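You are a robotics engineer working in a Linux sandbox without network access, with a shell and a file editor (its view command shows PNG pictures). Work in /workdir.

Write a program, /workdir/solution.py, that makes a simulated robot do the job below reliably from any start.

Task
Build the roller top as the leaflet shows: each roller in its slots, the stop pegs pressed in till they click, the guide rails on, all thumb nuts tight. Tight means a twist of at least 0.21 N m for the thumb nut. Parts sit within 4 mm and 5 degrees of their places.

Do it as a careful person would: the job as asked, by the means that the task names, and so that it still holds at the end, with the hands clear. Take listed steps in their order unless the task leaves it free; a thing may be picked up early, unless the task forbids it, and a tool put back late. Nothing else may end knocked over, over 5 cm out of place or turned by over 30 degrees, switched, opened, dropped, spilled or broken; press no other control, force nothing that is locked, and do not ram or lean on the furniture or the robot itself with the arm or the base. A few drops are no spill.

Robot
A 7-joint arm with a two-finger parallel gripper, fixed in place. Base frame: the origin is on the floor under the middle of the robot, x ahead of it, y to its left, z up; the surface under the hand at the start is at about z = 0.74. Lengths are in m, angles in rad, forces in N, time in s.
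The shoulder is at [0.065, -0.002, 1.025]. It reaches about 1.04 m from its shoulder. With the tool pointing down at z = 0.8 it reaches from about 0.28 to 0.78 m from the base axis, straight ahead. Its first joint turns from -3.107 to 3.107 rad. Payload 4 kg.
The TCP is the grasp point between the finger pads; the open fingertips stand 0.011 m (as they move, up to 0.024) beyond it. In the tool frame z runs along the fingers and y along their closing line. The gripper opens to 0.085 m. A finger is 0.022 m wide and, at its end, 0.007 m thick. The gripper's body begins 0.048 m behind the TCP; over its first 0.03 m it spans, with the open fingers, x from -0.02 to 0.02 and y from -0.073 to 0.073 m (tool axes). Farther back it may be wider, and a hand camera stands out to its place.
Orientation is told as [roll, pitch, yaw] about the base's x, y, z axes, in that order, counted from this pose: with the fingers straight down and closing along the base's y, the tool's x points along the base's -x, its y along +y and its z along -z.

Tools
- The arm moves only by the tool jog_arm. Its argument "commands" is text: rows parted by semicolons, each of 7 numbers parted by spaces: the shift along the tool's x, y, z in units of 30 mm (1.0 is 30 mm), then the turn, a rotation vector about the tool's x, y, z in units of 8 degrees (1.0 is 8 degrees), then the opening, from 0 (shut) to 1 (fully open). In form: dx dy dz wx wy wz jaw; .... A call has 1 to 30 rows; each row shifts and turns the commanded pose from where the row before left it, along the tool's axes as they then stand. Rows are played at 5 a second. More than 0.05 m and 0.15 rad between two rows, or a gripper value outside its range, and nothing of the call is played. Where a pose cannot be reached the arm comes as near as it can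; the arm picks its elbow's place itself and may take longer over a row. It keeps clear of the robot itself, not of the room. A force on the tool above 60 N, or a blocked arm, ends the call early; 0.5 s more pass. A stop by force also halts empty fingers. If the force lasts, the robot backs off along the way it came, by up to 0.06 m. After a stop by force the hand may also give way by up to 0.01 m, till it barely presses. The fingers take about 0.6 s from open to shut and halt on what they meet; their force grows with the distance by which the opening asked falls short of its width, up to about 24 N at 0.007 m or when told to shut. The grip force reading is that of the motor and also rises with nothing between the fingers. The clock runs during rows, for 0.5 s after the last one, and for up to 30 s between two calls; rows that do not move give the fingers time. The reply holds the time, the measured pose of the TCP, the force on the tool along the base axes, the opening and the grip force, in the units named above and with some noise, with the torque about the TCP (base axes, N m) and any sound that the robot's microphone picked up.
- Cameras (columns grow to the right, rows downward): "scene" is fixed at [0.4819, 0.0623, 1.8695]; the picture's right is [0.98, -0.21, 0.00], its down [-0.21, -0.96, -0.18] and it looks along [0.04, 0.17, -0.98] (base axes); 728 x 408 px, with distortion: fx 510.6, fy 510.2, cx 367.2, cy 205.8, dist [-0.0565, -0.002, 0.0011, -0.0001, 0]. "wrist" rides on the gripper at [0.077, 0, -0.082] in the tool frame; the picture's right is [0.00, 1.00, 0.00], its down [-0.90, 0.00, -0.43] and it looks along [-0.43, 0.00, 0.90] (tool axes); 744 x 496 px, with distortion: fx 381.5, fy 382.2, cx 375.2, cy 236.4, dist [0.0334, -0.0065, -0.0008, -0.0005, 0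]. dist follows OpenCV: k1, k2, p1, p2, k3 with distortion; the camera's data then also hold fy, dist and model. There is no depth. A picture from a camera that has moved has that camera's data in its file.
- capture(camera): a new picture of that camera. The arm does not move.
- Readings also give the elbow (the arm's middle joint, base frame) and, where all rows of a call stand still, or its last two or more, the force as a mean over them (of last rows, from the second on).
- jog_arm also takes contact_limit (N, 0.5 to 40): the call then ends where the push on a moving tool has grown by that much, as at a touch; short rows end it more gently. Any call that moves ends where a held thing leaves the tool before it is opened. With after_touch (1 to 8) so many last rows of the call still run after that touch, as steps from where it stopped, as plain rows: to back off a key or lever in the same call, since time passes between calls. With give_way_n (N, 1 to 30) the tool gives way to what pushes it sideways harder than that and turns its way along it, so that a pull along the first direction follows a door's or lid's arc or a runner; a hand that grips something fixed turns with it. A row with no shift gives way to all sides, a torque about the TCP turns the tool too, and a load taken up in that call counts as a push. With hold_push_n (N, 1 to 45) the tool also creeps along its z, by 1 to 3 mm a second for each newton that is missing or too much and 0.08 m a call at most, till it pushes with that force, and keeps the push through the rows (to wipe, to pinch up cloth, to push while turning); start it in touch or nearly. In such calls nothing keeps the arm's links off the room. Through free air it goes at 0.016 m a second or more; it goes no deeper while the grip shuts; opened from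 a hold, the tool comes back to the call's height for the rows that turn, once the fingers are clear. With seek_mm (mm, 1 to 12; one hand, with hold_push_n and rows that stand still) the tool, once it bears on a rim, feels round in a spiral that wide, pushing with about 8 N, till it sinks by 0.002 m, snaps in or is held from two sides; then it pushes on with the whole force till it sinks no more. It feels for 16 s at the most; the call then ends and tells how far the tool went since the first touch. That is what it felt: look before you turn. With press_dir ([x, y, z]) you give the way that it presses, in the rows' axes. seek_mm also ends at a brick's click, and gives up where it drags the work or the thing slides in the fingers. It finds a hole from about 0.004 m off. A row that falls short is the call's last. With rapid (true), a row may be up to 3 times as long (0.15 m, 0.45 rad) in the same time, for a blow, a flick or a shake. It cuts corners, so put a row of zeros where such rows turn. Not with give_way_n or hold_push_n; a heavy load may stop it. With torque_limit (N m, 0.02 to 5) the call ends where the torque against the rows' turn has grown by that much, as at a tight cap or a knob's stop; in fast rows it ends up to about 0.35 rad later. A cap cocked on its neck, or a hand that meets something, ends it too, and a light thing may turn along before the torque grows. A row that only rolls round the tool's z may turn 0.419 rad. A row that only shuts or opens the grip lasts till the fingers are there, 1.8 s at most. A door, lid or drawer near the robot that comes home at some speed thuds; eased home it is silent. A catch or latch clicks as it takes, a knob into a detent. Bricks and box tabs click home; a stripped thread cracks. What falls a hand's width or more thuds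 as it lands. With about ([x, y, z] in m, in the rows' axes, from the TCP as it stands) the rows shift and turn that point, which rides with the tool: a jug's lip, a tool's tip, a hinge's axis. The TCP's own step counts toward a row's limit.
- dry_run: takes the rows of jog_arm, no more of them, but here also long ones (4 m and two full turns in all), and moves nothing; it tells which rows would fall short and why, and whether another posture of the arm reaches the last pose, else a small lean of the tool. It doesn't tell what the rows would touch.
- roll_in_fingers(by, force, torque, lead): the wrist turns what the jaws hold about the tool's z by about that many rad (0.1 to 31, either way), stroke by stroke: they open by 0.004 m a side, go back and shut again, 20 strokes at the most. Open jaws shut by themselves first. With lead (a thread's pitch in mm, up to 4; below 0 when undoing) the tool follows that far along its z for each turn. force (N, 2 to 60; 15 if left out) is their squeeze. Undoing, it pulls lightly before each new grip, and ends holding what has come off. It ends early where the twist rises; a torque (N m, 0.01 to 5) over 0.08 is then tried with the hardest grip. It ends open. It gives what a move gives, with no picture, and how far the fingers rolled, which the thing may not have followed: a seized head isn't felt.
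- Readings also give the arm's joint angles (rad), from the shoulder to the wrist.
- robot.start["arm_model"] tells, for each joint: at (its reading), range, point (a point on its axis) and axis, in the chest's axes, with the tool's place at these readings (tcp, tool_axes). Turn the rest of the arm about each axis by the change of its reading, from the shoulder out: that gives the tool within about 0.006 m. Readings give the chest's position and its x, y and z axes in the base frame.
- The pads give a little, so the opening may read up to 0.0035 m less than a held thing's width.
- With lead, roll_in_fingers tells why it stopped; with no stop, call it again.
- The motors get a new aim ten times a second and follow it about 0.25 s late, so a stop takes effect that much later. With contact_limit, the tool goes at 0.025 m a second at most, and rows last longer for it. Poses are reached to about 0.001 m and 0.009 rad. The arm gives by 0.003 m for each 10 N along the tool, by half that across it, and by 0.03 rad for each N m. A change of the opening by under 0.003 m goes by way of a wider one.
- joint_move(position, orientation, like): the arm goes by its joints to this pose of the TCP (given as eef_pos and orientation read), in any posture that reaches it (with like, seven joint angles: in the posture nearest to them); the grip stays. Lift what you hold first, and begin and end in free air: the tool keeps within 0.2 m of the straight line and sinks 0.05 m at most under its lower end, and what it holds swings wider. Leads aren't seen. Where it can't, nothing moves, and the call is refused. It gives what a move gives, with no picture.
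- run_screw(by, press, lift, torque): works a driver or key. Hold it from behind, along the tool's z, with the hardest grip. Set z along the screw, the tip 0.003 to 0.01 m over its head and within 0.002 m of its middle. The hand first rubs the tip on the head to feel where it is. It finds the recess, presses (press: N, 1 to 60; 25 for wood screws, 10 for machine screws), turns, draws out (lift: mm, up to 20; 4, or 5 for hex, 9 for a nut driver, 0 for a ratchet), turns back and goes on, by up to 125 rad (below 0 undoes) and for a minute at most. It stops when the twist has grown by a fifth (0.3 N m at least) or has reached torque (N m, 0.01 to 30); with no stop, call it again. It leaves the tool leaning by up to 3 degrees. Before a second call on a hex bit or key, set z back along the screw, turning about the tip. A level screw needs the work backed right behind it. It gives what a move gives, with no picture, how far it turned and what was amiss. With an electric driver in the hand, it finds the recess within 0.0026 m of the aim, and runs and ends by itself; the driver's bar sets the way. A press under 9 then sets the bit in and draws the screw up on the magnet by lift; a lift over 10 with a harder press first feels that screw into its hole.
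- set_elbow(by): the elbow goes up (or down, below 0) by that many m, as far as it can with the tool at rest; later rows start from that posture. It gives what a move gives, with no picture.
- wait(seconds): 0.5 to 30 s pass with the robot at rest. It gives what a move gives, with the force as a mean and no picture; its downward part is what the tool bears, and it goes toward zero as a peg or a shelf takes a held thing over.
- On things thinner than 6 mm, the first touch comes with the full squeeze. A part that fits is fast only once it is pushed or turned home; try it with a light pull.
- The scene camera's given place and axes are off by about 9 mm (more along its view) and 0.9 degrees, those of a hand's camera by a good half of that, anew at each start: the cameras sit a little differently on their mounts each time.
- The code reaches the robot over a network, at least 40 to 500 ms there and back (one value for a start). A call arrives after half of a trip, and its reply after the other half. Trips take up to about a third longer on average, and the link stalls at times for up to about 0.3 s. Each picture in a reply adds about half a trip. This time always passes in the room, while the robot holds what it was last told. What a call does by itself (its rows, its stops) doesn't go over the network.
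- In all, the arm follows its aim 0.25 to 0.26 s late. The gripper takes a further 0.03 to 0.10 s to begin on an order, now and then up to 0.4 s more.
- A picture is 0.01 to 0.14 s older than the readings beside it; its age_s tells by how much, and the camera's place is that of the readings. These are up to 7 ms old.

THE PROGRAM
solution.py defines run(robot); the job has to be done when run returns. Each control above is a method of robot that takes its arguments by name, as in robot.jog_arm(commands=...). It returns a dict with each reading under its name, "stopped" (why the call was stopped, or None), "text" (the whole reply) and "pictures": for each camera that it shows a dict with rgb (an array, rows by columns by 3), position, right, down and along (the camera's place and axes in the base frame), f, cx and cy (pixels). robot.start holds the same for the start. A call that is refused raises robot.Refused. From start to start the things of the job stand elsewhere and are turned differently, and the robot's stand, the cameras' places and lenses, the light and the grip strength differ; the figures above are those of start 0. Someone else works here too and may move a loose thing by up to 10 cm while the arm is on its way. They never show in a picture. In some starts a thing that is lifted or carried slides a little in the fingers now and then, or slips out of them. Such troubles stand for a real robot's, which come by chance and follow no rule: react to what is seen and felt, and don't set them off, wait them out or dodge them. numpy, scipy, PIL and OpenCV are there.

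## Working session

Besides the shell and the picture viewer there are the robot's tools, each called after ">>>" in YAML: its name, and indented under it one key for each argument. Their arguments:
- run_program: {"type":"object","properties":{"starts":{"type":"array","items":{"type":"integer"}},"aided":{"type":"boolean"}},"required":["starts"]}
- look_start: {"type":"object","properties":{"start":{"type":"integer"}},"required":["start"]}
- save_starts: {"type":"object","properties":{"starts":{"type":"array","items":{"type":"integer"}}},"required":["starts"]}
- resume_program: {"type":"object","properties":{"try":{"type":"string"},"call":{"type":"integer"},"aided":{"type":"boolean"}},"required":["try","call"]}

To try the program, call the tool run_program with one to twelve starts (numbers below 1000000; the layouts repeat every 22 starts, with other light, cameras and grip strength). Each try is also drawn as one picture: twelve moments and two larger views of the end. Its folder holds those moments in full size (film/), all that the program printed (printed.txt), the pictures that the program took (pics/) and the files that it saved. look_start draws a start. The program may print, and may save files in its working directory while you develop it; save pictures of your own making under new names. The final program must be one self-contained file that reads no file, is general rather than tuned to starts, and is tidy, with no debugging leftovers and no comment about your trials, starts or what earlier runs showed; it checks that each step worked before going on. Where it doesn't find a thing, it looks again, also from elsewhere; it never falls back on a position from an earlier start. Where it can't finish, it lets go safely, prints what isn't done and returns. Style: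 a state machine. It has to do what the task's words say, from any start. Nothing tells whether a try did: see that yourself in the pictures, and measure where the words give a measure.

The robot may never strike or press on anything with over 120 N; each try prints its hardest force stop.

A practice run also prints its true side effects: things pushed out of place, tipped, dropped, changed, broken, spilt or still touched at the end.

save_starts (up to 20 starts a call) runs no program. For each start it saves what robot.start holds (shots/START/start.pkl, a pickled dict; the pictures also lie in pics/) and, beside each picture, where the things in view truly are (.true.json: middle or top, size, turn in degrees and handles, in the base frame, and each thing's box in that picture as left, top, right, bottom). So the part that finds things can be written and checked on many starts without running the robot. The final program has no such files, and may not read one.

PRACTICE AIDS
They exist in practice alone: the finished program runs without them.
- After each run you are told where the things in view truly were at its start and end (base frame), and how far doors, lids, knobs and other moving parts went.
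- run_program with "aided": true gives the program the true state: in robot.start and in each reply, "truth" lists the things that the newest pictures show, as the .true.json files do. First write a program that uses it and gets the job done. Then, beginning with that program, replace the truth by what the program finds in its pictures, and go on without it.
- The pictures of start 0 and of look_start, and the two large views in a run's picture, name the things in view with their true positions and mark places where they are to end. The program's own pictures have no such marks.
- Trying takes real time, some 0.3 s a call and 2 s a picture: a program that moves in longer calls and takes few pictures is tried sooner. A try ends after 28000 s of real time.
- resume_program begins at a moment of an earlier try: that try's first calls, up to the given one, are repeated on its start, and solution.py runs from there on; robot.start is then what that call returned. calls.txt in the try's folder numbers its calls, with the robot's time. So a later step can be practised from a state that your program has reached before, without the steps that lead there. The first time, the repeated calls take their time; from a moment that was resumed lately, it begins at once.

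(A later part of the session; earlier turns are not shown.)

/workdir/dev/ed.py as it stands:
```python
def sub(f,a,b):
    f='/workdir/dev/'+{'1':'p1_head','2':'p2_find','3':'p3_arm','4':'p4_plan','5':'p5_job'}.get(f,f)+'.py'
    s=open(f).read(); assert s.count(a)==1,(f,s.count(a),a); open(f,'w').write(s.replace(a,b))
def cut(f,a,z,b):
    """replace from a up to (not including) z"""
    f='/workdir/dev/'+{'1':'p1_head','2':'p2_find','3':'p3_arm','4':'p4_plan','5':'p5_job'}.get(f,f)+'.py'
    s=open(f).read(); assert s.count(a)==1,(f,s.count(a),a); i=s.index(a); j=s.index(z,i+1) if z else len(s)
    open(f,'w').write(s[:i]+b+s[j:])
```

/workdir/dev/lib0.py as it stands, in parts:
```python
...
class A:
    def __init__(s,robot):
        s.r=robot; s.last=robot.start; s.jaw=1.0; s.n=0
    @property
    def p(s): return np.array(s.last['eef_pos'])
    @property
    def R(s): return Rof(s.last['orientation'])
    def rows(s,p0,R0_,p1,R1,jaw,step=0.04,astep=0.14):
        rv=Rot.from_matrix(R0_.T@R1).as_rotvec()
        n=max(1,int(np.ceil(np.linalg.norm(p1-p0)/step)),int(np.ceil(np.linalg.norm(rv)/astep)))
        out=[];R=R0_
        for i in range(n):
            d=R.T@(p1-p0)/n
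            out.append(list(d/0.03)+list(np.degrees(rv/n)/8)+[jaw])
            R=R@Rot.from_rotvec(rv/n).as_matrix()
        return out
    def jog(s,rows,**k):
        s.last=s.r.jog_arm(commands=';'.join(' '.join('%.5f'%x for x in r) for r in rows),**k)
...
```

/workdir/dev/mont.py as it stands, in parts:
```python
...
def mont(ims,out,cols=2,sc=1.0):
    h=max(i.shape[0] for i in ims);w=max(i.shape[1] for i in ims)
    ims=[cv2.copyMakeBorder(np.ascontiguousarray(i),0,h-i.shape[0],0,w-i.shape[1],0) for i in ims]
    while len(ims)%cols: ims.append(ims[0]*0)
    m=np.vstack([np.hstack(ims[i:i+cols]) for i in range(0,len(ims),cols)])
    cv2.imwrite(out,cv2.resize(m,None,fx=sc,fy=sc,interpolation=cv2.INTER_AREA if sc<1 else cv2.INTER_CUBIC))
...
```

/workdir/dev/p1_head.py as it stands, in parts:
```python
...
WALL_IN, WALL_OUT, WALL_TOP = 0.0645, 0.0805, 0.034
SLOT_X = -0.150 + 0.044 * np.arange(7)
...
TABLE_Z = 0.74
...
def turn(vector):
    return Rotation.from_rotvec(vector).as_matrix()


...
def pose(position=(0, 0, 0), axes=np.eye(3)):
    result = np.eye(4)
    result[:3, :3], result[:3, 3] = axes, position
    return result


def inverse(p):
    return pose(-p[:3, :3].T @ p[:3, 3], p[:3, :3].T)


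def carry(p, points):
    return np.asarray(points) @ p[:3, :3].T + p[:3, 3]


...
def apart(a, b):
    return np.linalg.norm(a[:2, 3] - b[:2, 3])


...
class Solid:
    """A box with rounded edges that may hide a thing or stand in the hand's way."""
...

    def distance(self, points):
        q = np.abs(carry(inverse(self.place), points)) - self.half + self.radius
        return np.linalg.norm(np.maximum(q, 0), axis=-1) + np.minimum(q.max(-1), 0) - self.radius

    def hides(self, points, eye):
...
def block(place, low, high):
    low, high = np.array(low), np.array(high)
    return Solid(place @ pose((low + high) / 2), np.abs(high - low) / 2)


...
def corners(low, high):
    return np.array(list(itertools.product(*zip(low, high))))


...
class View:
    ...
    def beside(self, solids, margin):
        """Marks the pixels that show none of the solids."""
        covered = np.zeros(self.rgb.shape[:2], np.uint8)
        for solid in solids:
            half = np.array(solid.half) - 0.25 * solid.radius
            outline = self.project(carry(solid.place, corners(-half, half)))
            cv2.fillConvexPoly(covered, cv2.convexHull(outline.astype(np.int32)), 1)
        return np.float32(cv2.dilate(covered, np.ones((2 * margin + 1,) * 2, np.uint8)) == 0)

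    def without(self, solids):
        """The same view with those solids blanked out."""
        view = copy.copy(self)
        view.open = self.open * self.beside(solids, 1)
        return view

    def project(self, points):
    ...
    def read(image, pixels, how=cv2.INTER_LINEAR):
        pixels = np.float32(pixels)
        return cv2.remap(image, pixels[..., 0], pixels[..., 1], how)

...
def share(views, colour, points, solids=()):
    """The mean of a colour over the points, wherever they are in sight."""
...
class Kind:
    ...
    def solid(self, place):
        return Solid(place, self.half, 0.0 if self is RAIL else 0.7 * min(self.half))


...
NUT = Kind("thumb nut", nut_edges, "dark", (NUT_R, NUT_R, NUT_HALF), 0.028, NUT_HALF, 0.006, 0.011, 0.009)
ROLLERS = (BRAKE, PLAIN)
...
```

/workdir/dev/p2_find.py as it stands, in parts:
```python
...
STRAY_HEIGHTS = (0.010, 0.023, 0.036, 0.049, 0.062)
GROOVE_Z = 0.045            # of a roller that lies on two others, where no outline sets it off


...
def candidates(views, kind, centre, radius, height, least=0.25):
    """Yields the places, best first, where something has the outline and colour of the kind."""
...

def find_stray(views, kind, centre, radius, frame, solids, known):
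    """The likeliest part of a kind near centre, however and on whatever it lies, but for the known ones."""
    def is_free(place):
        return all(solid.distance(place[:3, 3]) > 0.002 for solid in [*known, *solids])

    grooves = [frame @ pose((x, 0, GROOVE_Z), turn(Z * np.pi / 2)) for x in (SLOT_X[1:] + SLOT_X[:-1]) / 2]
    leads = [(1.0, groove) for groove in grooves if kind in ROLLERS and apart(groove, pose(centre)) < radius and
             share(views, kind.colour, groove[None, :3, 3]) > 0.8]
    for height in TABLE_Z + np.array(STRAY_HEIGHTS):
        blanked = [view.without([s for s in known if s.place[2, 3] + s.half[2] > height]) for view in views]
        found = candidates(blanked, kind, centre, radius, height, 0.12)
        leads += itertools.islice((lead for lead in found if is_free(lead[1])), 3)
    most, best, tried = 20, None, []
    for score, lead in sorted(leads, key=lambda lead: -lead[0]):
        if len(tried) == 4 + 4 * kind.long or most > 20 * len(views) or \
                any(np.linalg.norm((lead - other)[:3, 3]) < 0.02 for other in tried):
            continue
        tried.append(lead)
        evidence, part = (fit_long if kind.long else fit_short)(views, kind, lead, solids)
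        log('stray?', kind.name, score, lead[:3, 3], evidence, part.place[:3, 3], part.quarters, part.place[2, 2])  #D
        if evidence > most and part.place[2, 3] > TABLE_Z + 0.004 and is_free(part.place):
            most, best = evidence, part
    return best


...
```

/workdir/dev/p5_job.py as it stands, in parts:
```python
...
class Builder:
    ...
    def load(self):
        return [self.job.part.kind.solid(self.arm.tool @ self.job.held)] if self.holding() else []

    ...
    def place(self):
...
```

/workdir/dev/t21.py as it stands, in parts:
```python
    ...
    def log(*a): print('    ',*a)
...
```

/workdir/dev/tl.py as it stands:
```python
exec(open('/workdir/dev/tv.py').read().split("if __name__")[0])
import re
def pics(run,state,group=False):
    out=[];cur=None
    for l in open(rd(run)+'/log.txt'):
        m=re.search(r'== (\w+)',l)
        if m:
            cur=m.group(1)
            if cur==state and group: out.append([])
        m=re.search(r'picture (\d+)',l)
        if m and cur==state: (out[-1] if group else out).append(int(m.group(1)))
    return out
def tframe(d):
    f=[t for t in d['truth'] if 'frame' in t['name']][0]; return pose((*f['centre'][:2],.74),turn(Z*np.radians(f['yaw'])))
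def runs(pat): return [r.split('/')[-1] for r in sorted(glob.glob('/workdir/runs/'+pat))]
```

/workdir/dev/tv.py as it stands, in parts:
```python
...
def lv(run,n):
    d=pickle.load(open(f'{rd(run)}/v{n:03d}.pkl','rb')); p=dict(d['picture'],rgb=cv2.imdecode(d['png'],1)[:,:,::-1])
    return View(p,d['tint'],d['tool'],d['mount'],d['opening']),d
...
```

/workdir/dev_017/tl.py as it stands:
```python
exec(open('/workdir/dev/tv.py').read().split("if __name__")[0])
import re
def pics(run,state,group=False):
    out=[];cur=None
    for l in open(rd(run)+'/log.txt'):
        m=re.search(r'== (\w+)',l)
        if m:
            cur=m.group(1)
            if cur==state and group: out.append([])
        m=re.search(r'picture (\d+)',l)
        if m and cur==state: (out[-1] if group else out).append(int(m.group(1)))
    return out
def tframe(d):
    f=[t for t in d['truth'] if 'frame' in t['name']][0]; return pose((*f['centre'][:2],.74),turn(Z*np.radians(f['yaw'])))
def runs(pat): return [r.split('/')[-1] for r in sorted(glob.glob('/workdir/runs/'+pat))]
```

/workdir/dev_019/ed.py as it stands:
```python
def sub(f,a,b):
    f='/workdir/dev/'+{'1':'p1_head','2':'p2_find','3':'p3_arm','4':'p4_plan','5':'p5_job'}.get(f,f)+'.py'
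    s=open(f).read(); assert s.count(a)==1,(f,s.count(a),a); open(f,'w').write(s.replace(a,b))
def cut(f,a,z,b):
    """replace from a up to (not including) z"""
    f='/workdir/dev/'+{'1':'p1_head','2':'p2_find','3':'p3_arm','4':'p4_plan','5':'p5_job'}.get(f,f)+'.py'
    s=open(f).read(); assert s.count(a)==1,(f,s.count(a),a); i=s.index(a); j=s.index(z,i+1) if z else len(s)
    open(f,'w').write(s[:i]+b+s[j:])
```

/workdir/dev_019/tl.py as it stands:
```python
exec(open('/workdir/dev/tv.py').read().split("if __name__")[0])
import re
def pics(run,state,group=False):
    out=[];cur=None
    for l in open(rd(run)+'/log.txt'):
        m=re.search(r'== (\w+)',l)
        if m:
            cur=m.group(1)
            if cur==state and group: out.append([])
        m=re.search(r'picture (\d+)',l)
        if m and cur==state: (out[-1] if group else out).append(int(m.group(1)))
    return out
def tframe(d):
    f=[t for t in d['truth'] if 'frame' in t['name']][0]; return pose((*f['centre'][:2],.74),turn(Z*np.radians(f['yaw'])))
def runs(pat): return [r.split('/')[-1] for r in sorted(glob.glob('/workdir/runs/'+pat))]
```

```bash
cd /workdir && python3 dev/cases.py '02[0128]*' && python3 - <<'E'
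exec(open('/workdir/dev/tl.py').read())
C=pickle.load(open('/workdir/dev/cases.pkl','rb'))
for i,c in enumerate(C):
    if c['kind'] in('thumb nut','stop peg'):
        t=c['true']; p=carry(inverse(c['frame']),np.array(t['centre']))
        if abs(p[0])<0.19 and abs(p[1])<0.095: print(i,c['run'][:3]+c['run'][-4:],c['kind'][-3:],len(c['ns']),(p*1e3).round(),t['tilt'],len(c['seated']))
E
```

```text
282
5 018t151 peg 3 [115.  40.  17.] 90 4
27 018t158 peg 3 [186.   1.  25.] 0 4
46 019t163 nut 3 [ 6. -1. 35.] 135 11
50 019t164 nut 3 [-80. -36.  37.] 66 11
52 019t164 nut 3 [-82.   2.  37.] 34 11
54 019t165 peg 3 [156. -78.  59.] 0 7
65 019t166 nut 3 [-43.  37.  35.] 127 7
67 019t166 nut 3 [-130.  -57.   62.] 9 7
81 019t169 nut 3 [ 99. -91.  14.] 87 7
83 019t170 peg 3 [151.   6.  36.] 90 7
90 019t172 nut 3 [-186.    3.   12.] 25 11
109 021t188 peg 3 [157. -43.  36.] 90 8
110 021t188 peg 6 [157. -43.  36.] 90 8
146 021t191 nut 3 [-127.  -77.   64.] 0 9
147 021t191 nut 6 [-127.  -77.   64.] 0 9
173 022t194 peg 3 [158. -73.  59.] 0 8
174 022t194 peg 6 [158. -73.  59.] 0 8
194 022t195 nut 3 [163.   5.  39.] 85 12
195 022t195 nut 6 [163.   5.  39.] 85 12
211 022t196 nut 3 [-129.   50.   37.] 32 12
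212 022t196 nut 6 [-128.   51.   37.] 32 12
237 022t198 nut 3 [-166.   70.   59.] 0 12
238 022t198 nut 6 [-166.   70.   59.] 0 12
239 022t198 nut 3 [-85.  20.  37.] 33 14
240 022t198 nut 6 [-85.  19.  37.] 33 14
268 022t220 nut 3 [-39.  33.  38.] 4 14
269 022t220 nut 6 [-38.  33.  38.] 4 14
```

```bash
cd /workdir && python3 dev/t21.py 46,50,52,65,211,212,239,240,268,269 p
```

```text
 46 9163 thumb nut n3 off  63 z 0.035 tilt 135 | err [-0.3 -0.4  1.2] tilt 143 q 2 3.8s 
 50 9164 thumb nut n3 off 108 z 0.037 tilt  66 NONE BAD 3.8
 52 9164 thumb nut n3 off  87 z 0.037 tilt  34 NONE BAD 3.6
 65 9166 thumb nut n3 off  37 z 0.035 tilt 127 NONE BAD 3.5
211 2196 thumb nut n3 off  45 z 0.037 tilt  32 NONE BAD 3.4
212 2196 thumb nut n6 off 236 z 0.037 tilt  32 | err [ 0.2  0.3 -0.1] tilt 33 q 0 6.8s 
239 2198 thumb nut n3 off  89 z 0.037 tilt  33 NONE BAD 4.0
240 2198 thumb nut n6 off 331 z 0.037 tilt  33 NONE BAD 6.1
268 2220 thumb nut n3 off  46 z 0.038 tilt   4 | err [ 74.5 -38.1   0.2] tilt 90 q 1 3.8s BAD
269 2220 thumb nut n6 off 317 z 0.038 tilt   4 NONE BAD 6.4
```

View /workdir/dev/v/a.png

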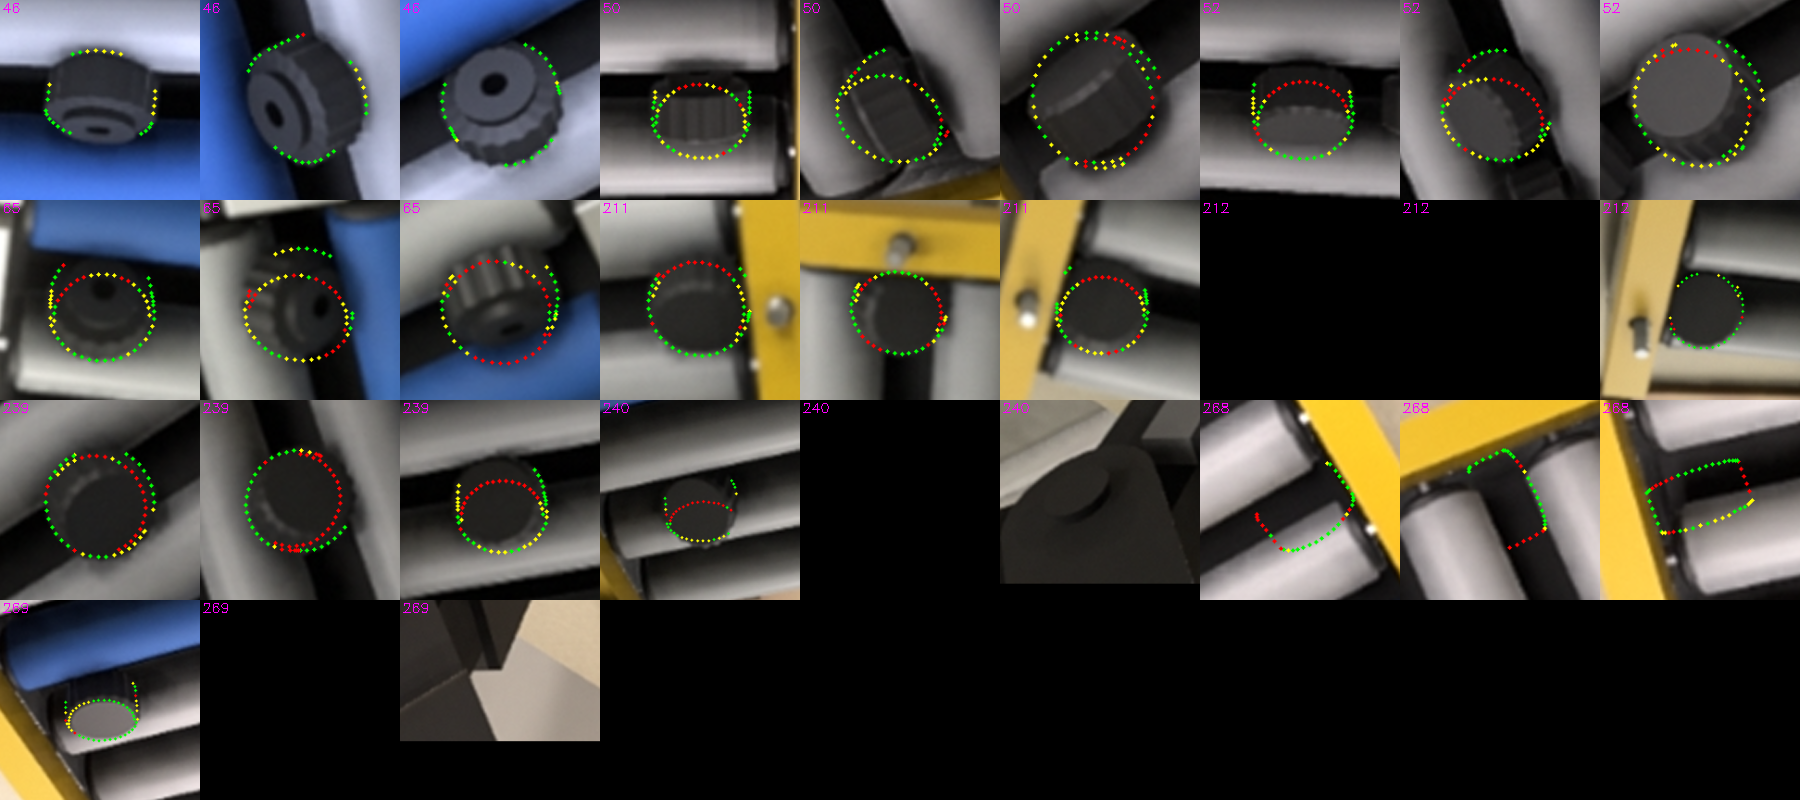

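```bash
cd /workdir && python3 - <<'E'
import sys; sys.path.insert(0,'dev')
from ed import *
sub('2',"GROOVE_Z = 0.045            # of a roller that lies on two others, where no outline sets it off\n",
"""GROOVE_X = (SLOT_X[1:] + SLOT_X[:-1]) / 2
GROOVE_ROLLER_Z, GROOVE_NUT_Z = 0.045, 0.037    # of parts that lie on two rollers
""")
cut('2',"def find_stray(","    most, best, tried = 20",'''def groove_leads(views, kind, frame, solids):
    """Yields (score, pose) for parts on two rollers, where no outline sets them off. A nut shows as a dark spot."""
    along, across = np.linspace(-0.056, 0.056, 29), np.linspace(-0.012, 0.012, 9)
    for x in GROOVE_X:
        if kind in ROLLERS and share(views, kind.colour, carry(frame, [(x, 0, GROOVE_ROLLER_Z)])) > 0.8:
            yield 1.0, frame @ pose((x, 0, GROOVE_ROLLER_Z), turn(Z * np.pi / 2))
        if kind is NUT:
            grid = carry(frame, (x + across)[:, None, None] * X + along[:, None] * Y + (GROOVE_NUT_Z + 0.002) * Z)
            darker = count = 0
            for view in views:
                pixels = view.project(grid)
                hidden = np.any([solid.hides(grid.reshape(-1, 3), view.eye) for solid in solids], axis=0)
                hidden = hidden.reshape(grid.shape[:2]) | (view.read(view.open, pixels) < 0.9)
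                light = np.ma.array(np.log(view.read(view.rgb, pixels).sum(-1) + 30), mask=hidden)
                darker += (np.ma.median(light, axis=1, keepdims=True) - light).clip(0, 0.7).filled(0).sum(0)
                count += (~hidden).sum(0)
            spot = np.convolve(darker, np.ones(5), "valid") / (np.convolve(count, np.ones(5), "valid") + 20)
            yield 2 * spot.max(), frame @ pose((x, along[spot.argmax() + 2], GROOVE_NUT_Z))


def find_stray(views, kind, centre, radius, frame, solids, known):
    """The likeliest part of a kind near centre, however and on whatever it lies, but for the known ones."""
    def is_free(place, *more):
        return all(solid.distance(place[:3, 3]) > 0.002 for solid in [*known, *solids, *more])

    leads = [(score, lead) for score, lead in groove_leads(views, kind, frame, solids)
             if score > 0.2 and apart(lead, pose(centre)) < 1.5 * radius]
    log('grooves', [(round(s, 2), round(carry(inverse(frame), p[:3, 3])[1], 3)) for s, p in groove_leads(views, kind, frame, solids)])  #D
    bed = [block(frame, (SLOT_X[0], -WALL_IN + 0.004, 0), (SLOT_X[-1], WALL_IN - 0.004, 0.07))] * (kind is NUT)
    for height in TABLE_Z + np.array(STRAY_HEIGHTS):
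        blanked = [view.without([s for s in known if s.place[2, 3] + s.half[2] > height]) for view in views]
        found = candidates(blanked, kind, centre, radius, height, 0.12)
        leads += itertools.islice((lead for lead in found if is_free(lead[1], *bed)), 3)
''')
E
python3 dev/t21.py 46,50,52,65,211,212,239,240,268,269 v | grep "grooves\|thumb nut n" | sed 's/np.float64//g; s/[()]//g'; (python3 dev/t21.py nut v 0 > /tmp/n0.txt & python3 dev/t21.py nut v 1 > /tmp/n1.txt; wait); cat /tmp/n0.txt /tmp/n1.txt | grep -c "thumb nut n"; cat /tmp/n0.txt /tmp/n1.txt | grep BAD | sort -n
```

```text
     grooves [0.14, -0.048, 0.2, -0.048, 0.13, -0.048, 0.25, -0.004, 0.19, -0.048, 0.15, -0.048]
 46 9163 thumb nut n3 off  63 z 0.035 tilt 135 NONE BAD 3.4
     grooves [0.25, -0.048, 0.37, -0.048, 0.21, -0.048, 0.22, -0.048, 0.21, -0.048, 0.2, -0.048]
 50 9164 thumb nut n3 off 108 z 0.037 tilt  66 NONE BAD 3.8
     grooves [0.24, -0.048, 0.45, -0.024, 0.22, -0.048, 0.24, -0.048, 0.26, -0.048, 0.23, -0.048]
 52 9164 thumb nut n3 off  87 z 0.037 tilt  34 | err [-14.8 -31.7  13. ] tilt 102 q 1 3.8s BAD
     grooves [0.44, -0.032, 0.51, -0.036, 0.31, 0.044, 0.51, -0.04, 0.43, -0.044, 0.32, -0.044]
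 65 9166 thumb nut n3 off  37 z 0.035 tilt 127 NONE BAD 3.6
     grooves [0.38, 0.048, 0.25, -0.048, 0.18, -0.048, 0.19, -0.048, 0.21, -0.048, 0.14, 0.048]
211 2196 thumb nut n3 off  45 z 0.037 tilt  32 | err [195.7  56.7  12.4] tilt 52 q 1 3.9s BAD
     grooves [0.38, 0.048, 0.26, -0.048, 0.22, -0.048, 0.23, -0.048, 0.27, -0.048, 0.15, -0.048]
212 2196 thumb nut n6 off 236 z 0.037 tilt  32 | err [0.4 0.3 0. ] tilt 33 q 0 2.6s 
     grooves [0.2, -0.048, 0.28, 0.024, 0.19, -0.048, 0.2, -0.048, 0.23, -0.048, 0.19, -0.048]
239 2198 thumb nut n3 off  89 z 0.037 tilt  33 | err [186.4  79.9   2.6] tilt 49 q 1 3.9s BAD
     grooves [0.26, 0.048, 0.34, 0.028, 0.26, 0.048, 0.19, 0.048, 0.19, -0.048, 0.16, 0.048]
240 2198 thumb nut n6 off 331 z 0.037 tilt  33 NONE BAD 2.0
     grooves [0.19, -0.048, 0.19, 0.048, 0.28, 0.048, 0.19, -0.048, 0.19, -0.048, 0.13, -0.048]
268 2220 thumb nut n3 off  46 z 0.038 tilt   4 | err [144.3 100.2   2.6] tilt 130 q 1 4.3s BAD
     grooves [0.28, 0.048, 0.3, 0.048, 0.38, 0.048, 0.24, 0.048, 0.22, 0.048, 0.17, 0.048]
269 2220 thumb nut n6 off 317 z 0.038 tilt   4 NONE BAD 2.6
95
 46 9163 thumb nut n3 off  63 z 0.035 tilt 135 NONE BAD 8.2
 50 9164 thumb nut n3 off 108 z 0.037 tilt  66 NONE BAD 9.4
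 52 9164 thumb nut n3 off  87 z 0.037 tilt  34 | err [-14.8 -31.7  13. ] tilt 102 q 1 9.2s BAD
 57 9165 thumb nut n3 off  67 z 0.019 tilt  85 | err [-2.7  2.1  1.1] tilt 90 q 1 7.5s BAD
 65 9166 thumb nut n3 off  37 z 0.035 tilt 127 NONE BAD 14.5
 66 9166 thumb nut n3 off 256 z 0.013 tilt  85 NONE BAD 8.2
 75 9168 thumb nut n3 off 220 z 0.013 tilt  85 NONE BAD 8.5
 89 9172 thumb nut n3 off 173 z 0.013 tilt  85 | err [-0.9  3.2  0.4] tilt 90 q 1 9.5s BAD
157 1192 thumb nut n3 off   8 z 0.012 tilt  46 | err [-0.1 -0.2 -2.5] tilt 0 q 0 7.6s BAD
159 1192 thumb nut n3 off 162 z 0.013 tilt  85 | err [-4.  -0.5 -1.6] tilt 90 q 1 11.3s BAD
211 2196 thumb nut n3 off  45 z 0.037 tilt  32 | err [195.7  56.7  12.4] tilt 52 q 1 10.4s BAD
239 2198 thumb nut n3 off  89 z 0.037 tilt  33 | err [186.4  79.9   2.6] tilt 49 q 1 14.3s BAD
240 2198 thumb nut n6 off 331 z 0.037 tilt  33 NONE BAD 4.0
268 2220 thumb nut n3 off  46 z 0.038 tilt   4 | err [144.3 100.2   2.6] tilt 130 q 1 11.8s BAD
269 2220 thumb nut n6 off 317 z 0.038 tilt   4 NONE BAD 3.0
```

```bash
cd /workdir && python3 - <<'E'
import sys; sys.path.insert(0,'dev')
from ed import *
cut('2',"def groove_leads(","def find_stray(",'''def dark_spot(views, frame, solids):
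    """Where a groove between the rollers is darker than the rest of it and the other grooves: (score, pose)."""
    along, across = np.linspace(-0.06, 0.06, 31), np.linspace(-0.012, 0.012, 9)
    grid = carry(frame, [(x + d, y, GROOVE_NUT_Z + 0.002) for x in GROOVE_X for y in along for d in across])
    darker = count = 0.0
    for view in views:
        pixels = view.project(grid)[None]
        hidden = np.any([view.read(view.open, pixels)[0] < 0.9] + [s.hides(grid, view.eye) for s in solids], axis=0)
        light = np.ma.array(np.log(view.read(view.rgb, pixels)[0].sum(-1) + 30), mask=hidden)
        light = light.reshape(-1, len(along), len(across))
        for axis in (1, 0):
            light = light - np.ma.median(light, axis=axis, keepdims=True)
        darker, count = darker - light.clip(-0.7, 0).filled(0).sum(2), count + light.count(2)
    spot = cv2.blur(darker, (5, 1)) / (cv2.blur(count, (5, 1)) + 4)
    groove, at = np.unravel_index(spot.argmax(), spot.shape)
    log('spot', spot.max(1).round(2), along[at])  #D
    return 5 * spot.max(), frame @ pose((GROOVE_X[groove], np.clip(along[at], -0.05, 0.05), GROOVE_NUT_Z))


def groove_leads(views, kind, frame, solids):
    """Where a part may lie on two rollers, so that no outline sets it off: (score, pose)."""
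    if kind is NUT:
        return [dark_spot(views, frame, solids)]
    places = [frame @ pose((x, 0, GROOVE_ROLLER_Z), turn(Z * np.pi / 2)) for x in GROOVE_X if kind in ROLLERS]
    return [(1.0, place) for place in places if share(views, kind.colour, place[None, :3, 3]) > 0.8]


''')
cut('2',"    leads = [(score, lead) for score, lead in groove_leads(","    bed = [",'''    cores = [solid.core for solid in solids]
    leads = [(score, lead) for score, lead in groove_leads(views, kind, frame, cores)
             if score > 0.2 and apart(lead, pose(centre)) < 1.5 * radius]
''')
sub('2',"(fit_long if kind.long else fit_short)(views, kind, lead, solids)","(fit_long if kind.long else fit_short)(views, kind, lead, cores)")
sub('1',"""    def distance(self, points):
        q = np.abs(carry(inverse(self.place), points))""","""    @property
    def core(self):
        \"\"\"A sharp-edged box of about the same outline.\"\"\"
        return Solid(self.place, np.array(self.half) - 0.25 * self.radius)

    def distance(self, points):
        q = np.abs(carry(inverse(self.place), points))""")
sub('1',"""            half = np.array(solid.half) - 0.25 * solid.radius
            outline = self.project(carry(solid.place, corners(-half, half)))
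""","""            outline = self.project(carry(solid.place, corners(-solid.core.half, solid.core.half)))
""")
E
python3 dev/t21.py 46,50,52,65,211,212,239,240,268,269,67,90,146,194 v p | grep "spot\|thumb nut n\|stray?" | sed 's/np.float64//g; s/[()]//g; s/stray? thumb nut//' | awk '/spot/{n=0} {n++; if(n<=2||/thumb nut n/)print}' | cut -c1-150
```

```text
     spot [0.12 0.13 0.05 0.13 0.1  0.11] -0.003999999999999997
      0.652429211524225 [0.55 0.37 0.78] 47.0 [0.55 0.37 0.78] 2 -0.8073511486573898
 46 9163 thumb nut n3 off  63 z 0.035 tilt 135 | err [-0.4 -0.4  1.6] tilt 144 q 2 3.9s 
     spot [0.15 0.14 0.08 0.06 0.09 0.09] -0.06
      0.7436575138405577 [0.39 0.44 0.78] 0.0 [0.38 0.44 0.77] 1 -2.0705185788116864e-08
 50 9164 thumb nut n3 off 108 z 0.037 tilt  66 NONE BAD 4.0
     spot [0.18 0.22 0.09 0.08 0.12 0.14] 0.027999999999999997
      1.1196914026814122 [0.47 0.48 0.78] 14.0 [0.47 0.48 0.77] 1 0.4028685111277456
 52 9164 thumb nut n3 off  87 z 0.037 tilt  34 NONE BAD 4.3
     spot [0.14 0.14 0.16 0.19 0.29 0.27] -0.055999999999999994
      1.4579611439858713 [0.51 0.32 0.78] 4.5 [0.52 0.33 0.76] 1 -1.270946292653008e-09
 65 9166 thumb nut n3 off  37 z 0.035 tilt 127 NONE BAD 4.0
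     spot [0.17 0.15 0.06 0.06 0.2  0.11] -0.06
      0.9829008060952892 [0.54 0.28 0.78] 7.5 [0.54 0.28 0.77] 1 -2.6297388766582938e-08
211 2196 thumb nut n3 off  45 z 0.037 tilt  32 | err [195.7  56.7  12.4] tilt 52 q 1 4.3s BAD
     spot [0.17 0.21 0.09 0.06 0.2  0.14] -0.06
212 2196 thumb nut n6 off 236 z 0.037 tilt  32 NONE BAD 1.2
     spot [0.11 0.14 0.07 0.06 0.14 0.08] -0.06
      0.69828002683578 [0.64 0.25 0.78] 12.5 [0.64 0.25 0.77] 1 2.461112424967382e-08
239 2198 thumb nut n3 off  89 z 0.037 tilt  33 NONE BAD 4.4
     spot [0.15 0.16 0.11 0.03 0.1  0.07] 0.027999999999999997
      0.7939826598209616 [0.59 0.39 0.78] 30.5 [0.58 0.39 0.78] 2 -0.9999999999999999
240 2198 thumb nut n6 off 331 z 0.037 tilt  33 | err [ 2.4 -2.2  6. ] tilt 180 q 2 2.6s BAD
     spot [0.13 0.07 0.1  0.06 0.1  0.08] -0.06
      0.6294181130149147 [0.5  0.36 0.78] -3.0 [0.51 0.36 0.78] 1 5.919576218094136e-09
268 2220 thumb nut n3 off  46 z 0.038 tilt   4 NONE BAD 4.4
     spot [0.11 0.11 0.15 0.04 0.07 0.09] 0.016
      0.7709321263548616 [0.61 0.36 0.78] 47.0 [0.62 0.37 0.78] 0 0.999427492558083
269 2220 thumb nut n6 off 317 z 0.038 tilt   4 | err [-1.6  0.2 -0.7] tilt 2 q 0 2.7s 
     spot [0.36 0.11 0.18 0.14 0.23 0.27] -0.06
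      1.7797220906903666 [0.37 0.43 0.78] -14.0 [0.36 0.41 0.77] 1 1.2884888433983832e-07
 67 9166 thumb nut n3 off  83 z 0.062 tilt   9 | err [-0.8 -0.5 -0.7] tilt 0 q 0 2.0s 
     spot [0.08 0.06 0.07 0.08 0.23 0.  ] -0.06
      1.144657593507033 [0.59 0.2  0.78] 1.0 [0.6  0.2  0.78] 1 1.2587713982270546e-08
 90 9172 thumb nut n3 off  79 z 0.012 tilt  25 | err [-0.1 -0.1 -0.2] tilt 25 q 0 3.4s 
     spot [0.16 0.1  0.07 0.17 0.07 0.1 ] 0.06
      0.8375607767412739 [0.59 0.42 0.78] 11.0 [0.59 0.42 0.77] 1 1.4096248596162653e-07
146 1191 thumb nut n3 off   8 z 0.064 tilt   0 | err [ 0.1 -0.   0.9] tilt 0 q 0 2.1s 
     spot [0.03 0.21 0.2  0.04 0.05 0.04] 0.06
      1.0555963332836444 [0.52 0.3  0.78] 2.5 [0.52 0.31 0.78] 1 1.2166779250755155e-09
194 2195 thumb nut n3 off  94 z 0.039 tilt  85 | err [0.7 1.2 2.3] tilt 90 q 1 3.4s 
```

```bash
cd /workdir && cat > dev/t22.py <<'E'
exec(open('/workdir/dev/tl.py').read())
C=pickle.load(open('/workdir/dev/cases.pkl','rb')); ims=[]
for i in (46,50,52,65,211,239,268):
    c=C[i]; F=c['frame']
    g=carry(F,np.arange(-.17,.15,.001)[None,:,None]*X+np.arange(.075,-.075,-.001)[:,None,None]*Y+0.038*Z)
    row=[v.read(v.rgb,v.project(g))*v.read(v.open,v.project(g))[...,None] for v in (lv(c['run'],n)[0] for n in c['ns'])]
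    row.append(np.max(row,axis=0))
    ims+=[np.uint8(r[...,::-1]) for r in row]
mont(ims,'/workdir/dev/v/a.png',4,1)
E
python3 dev/t22.py
```

```text
(no output)
```

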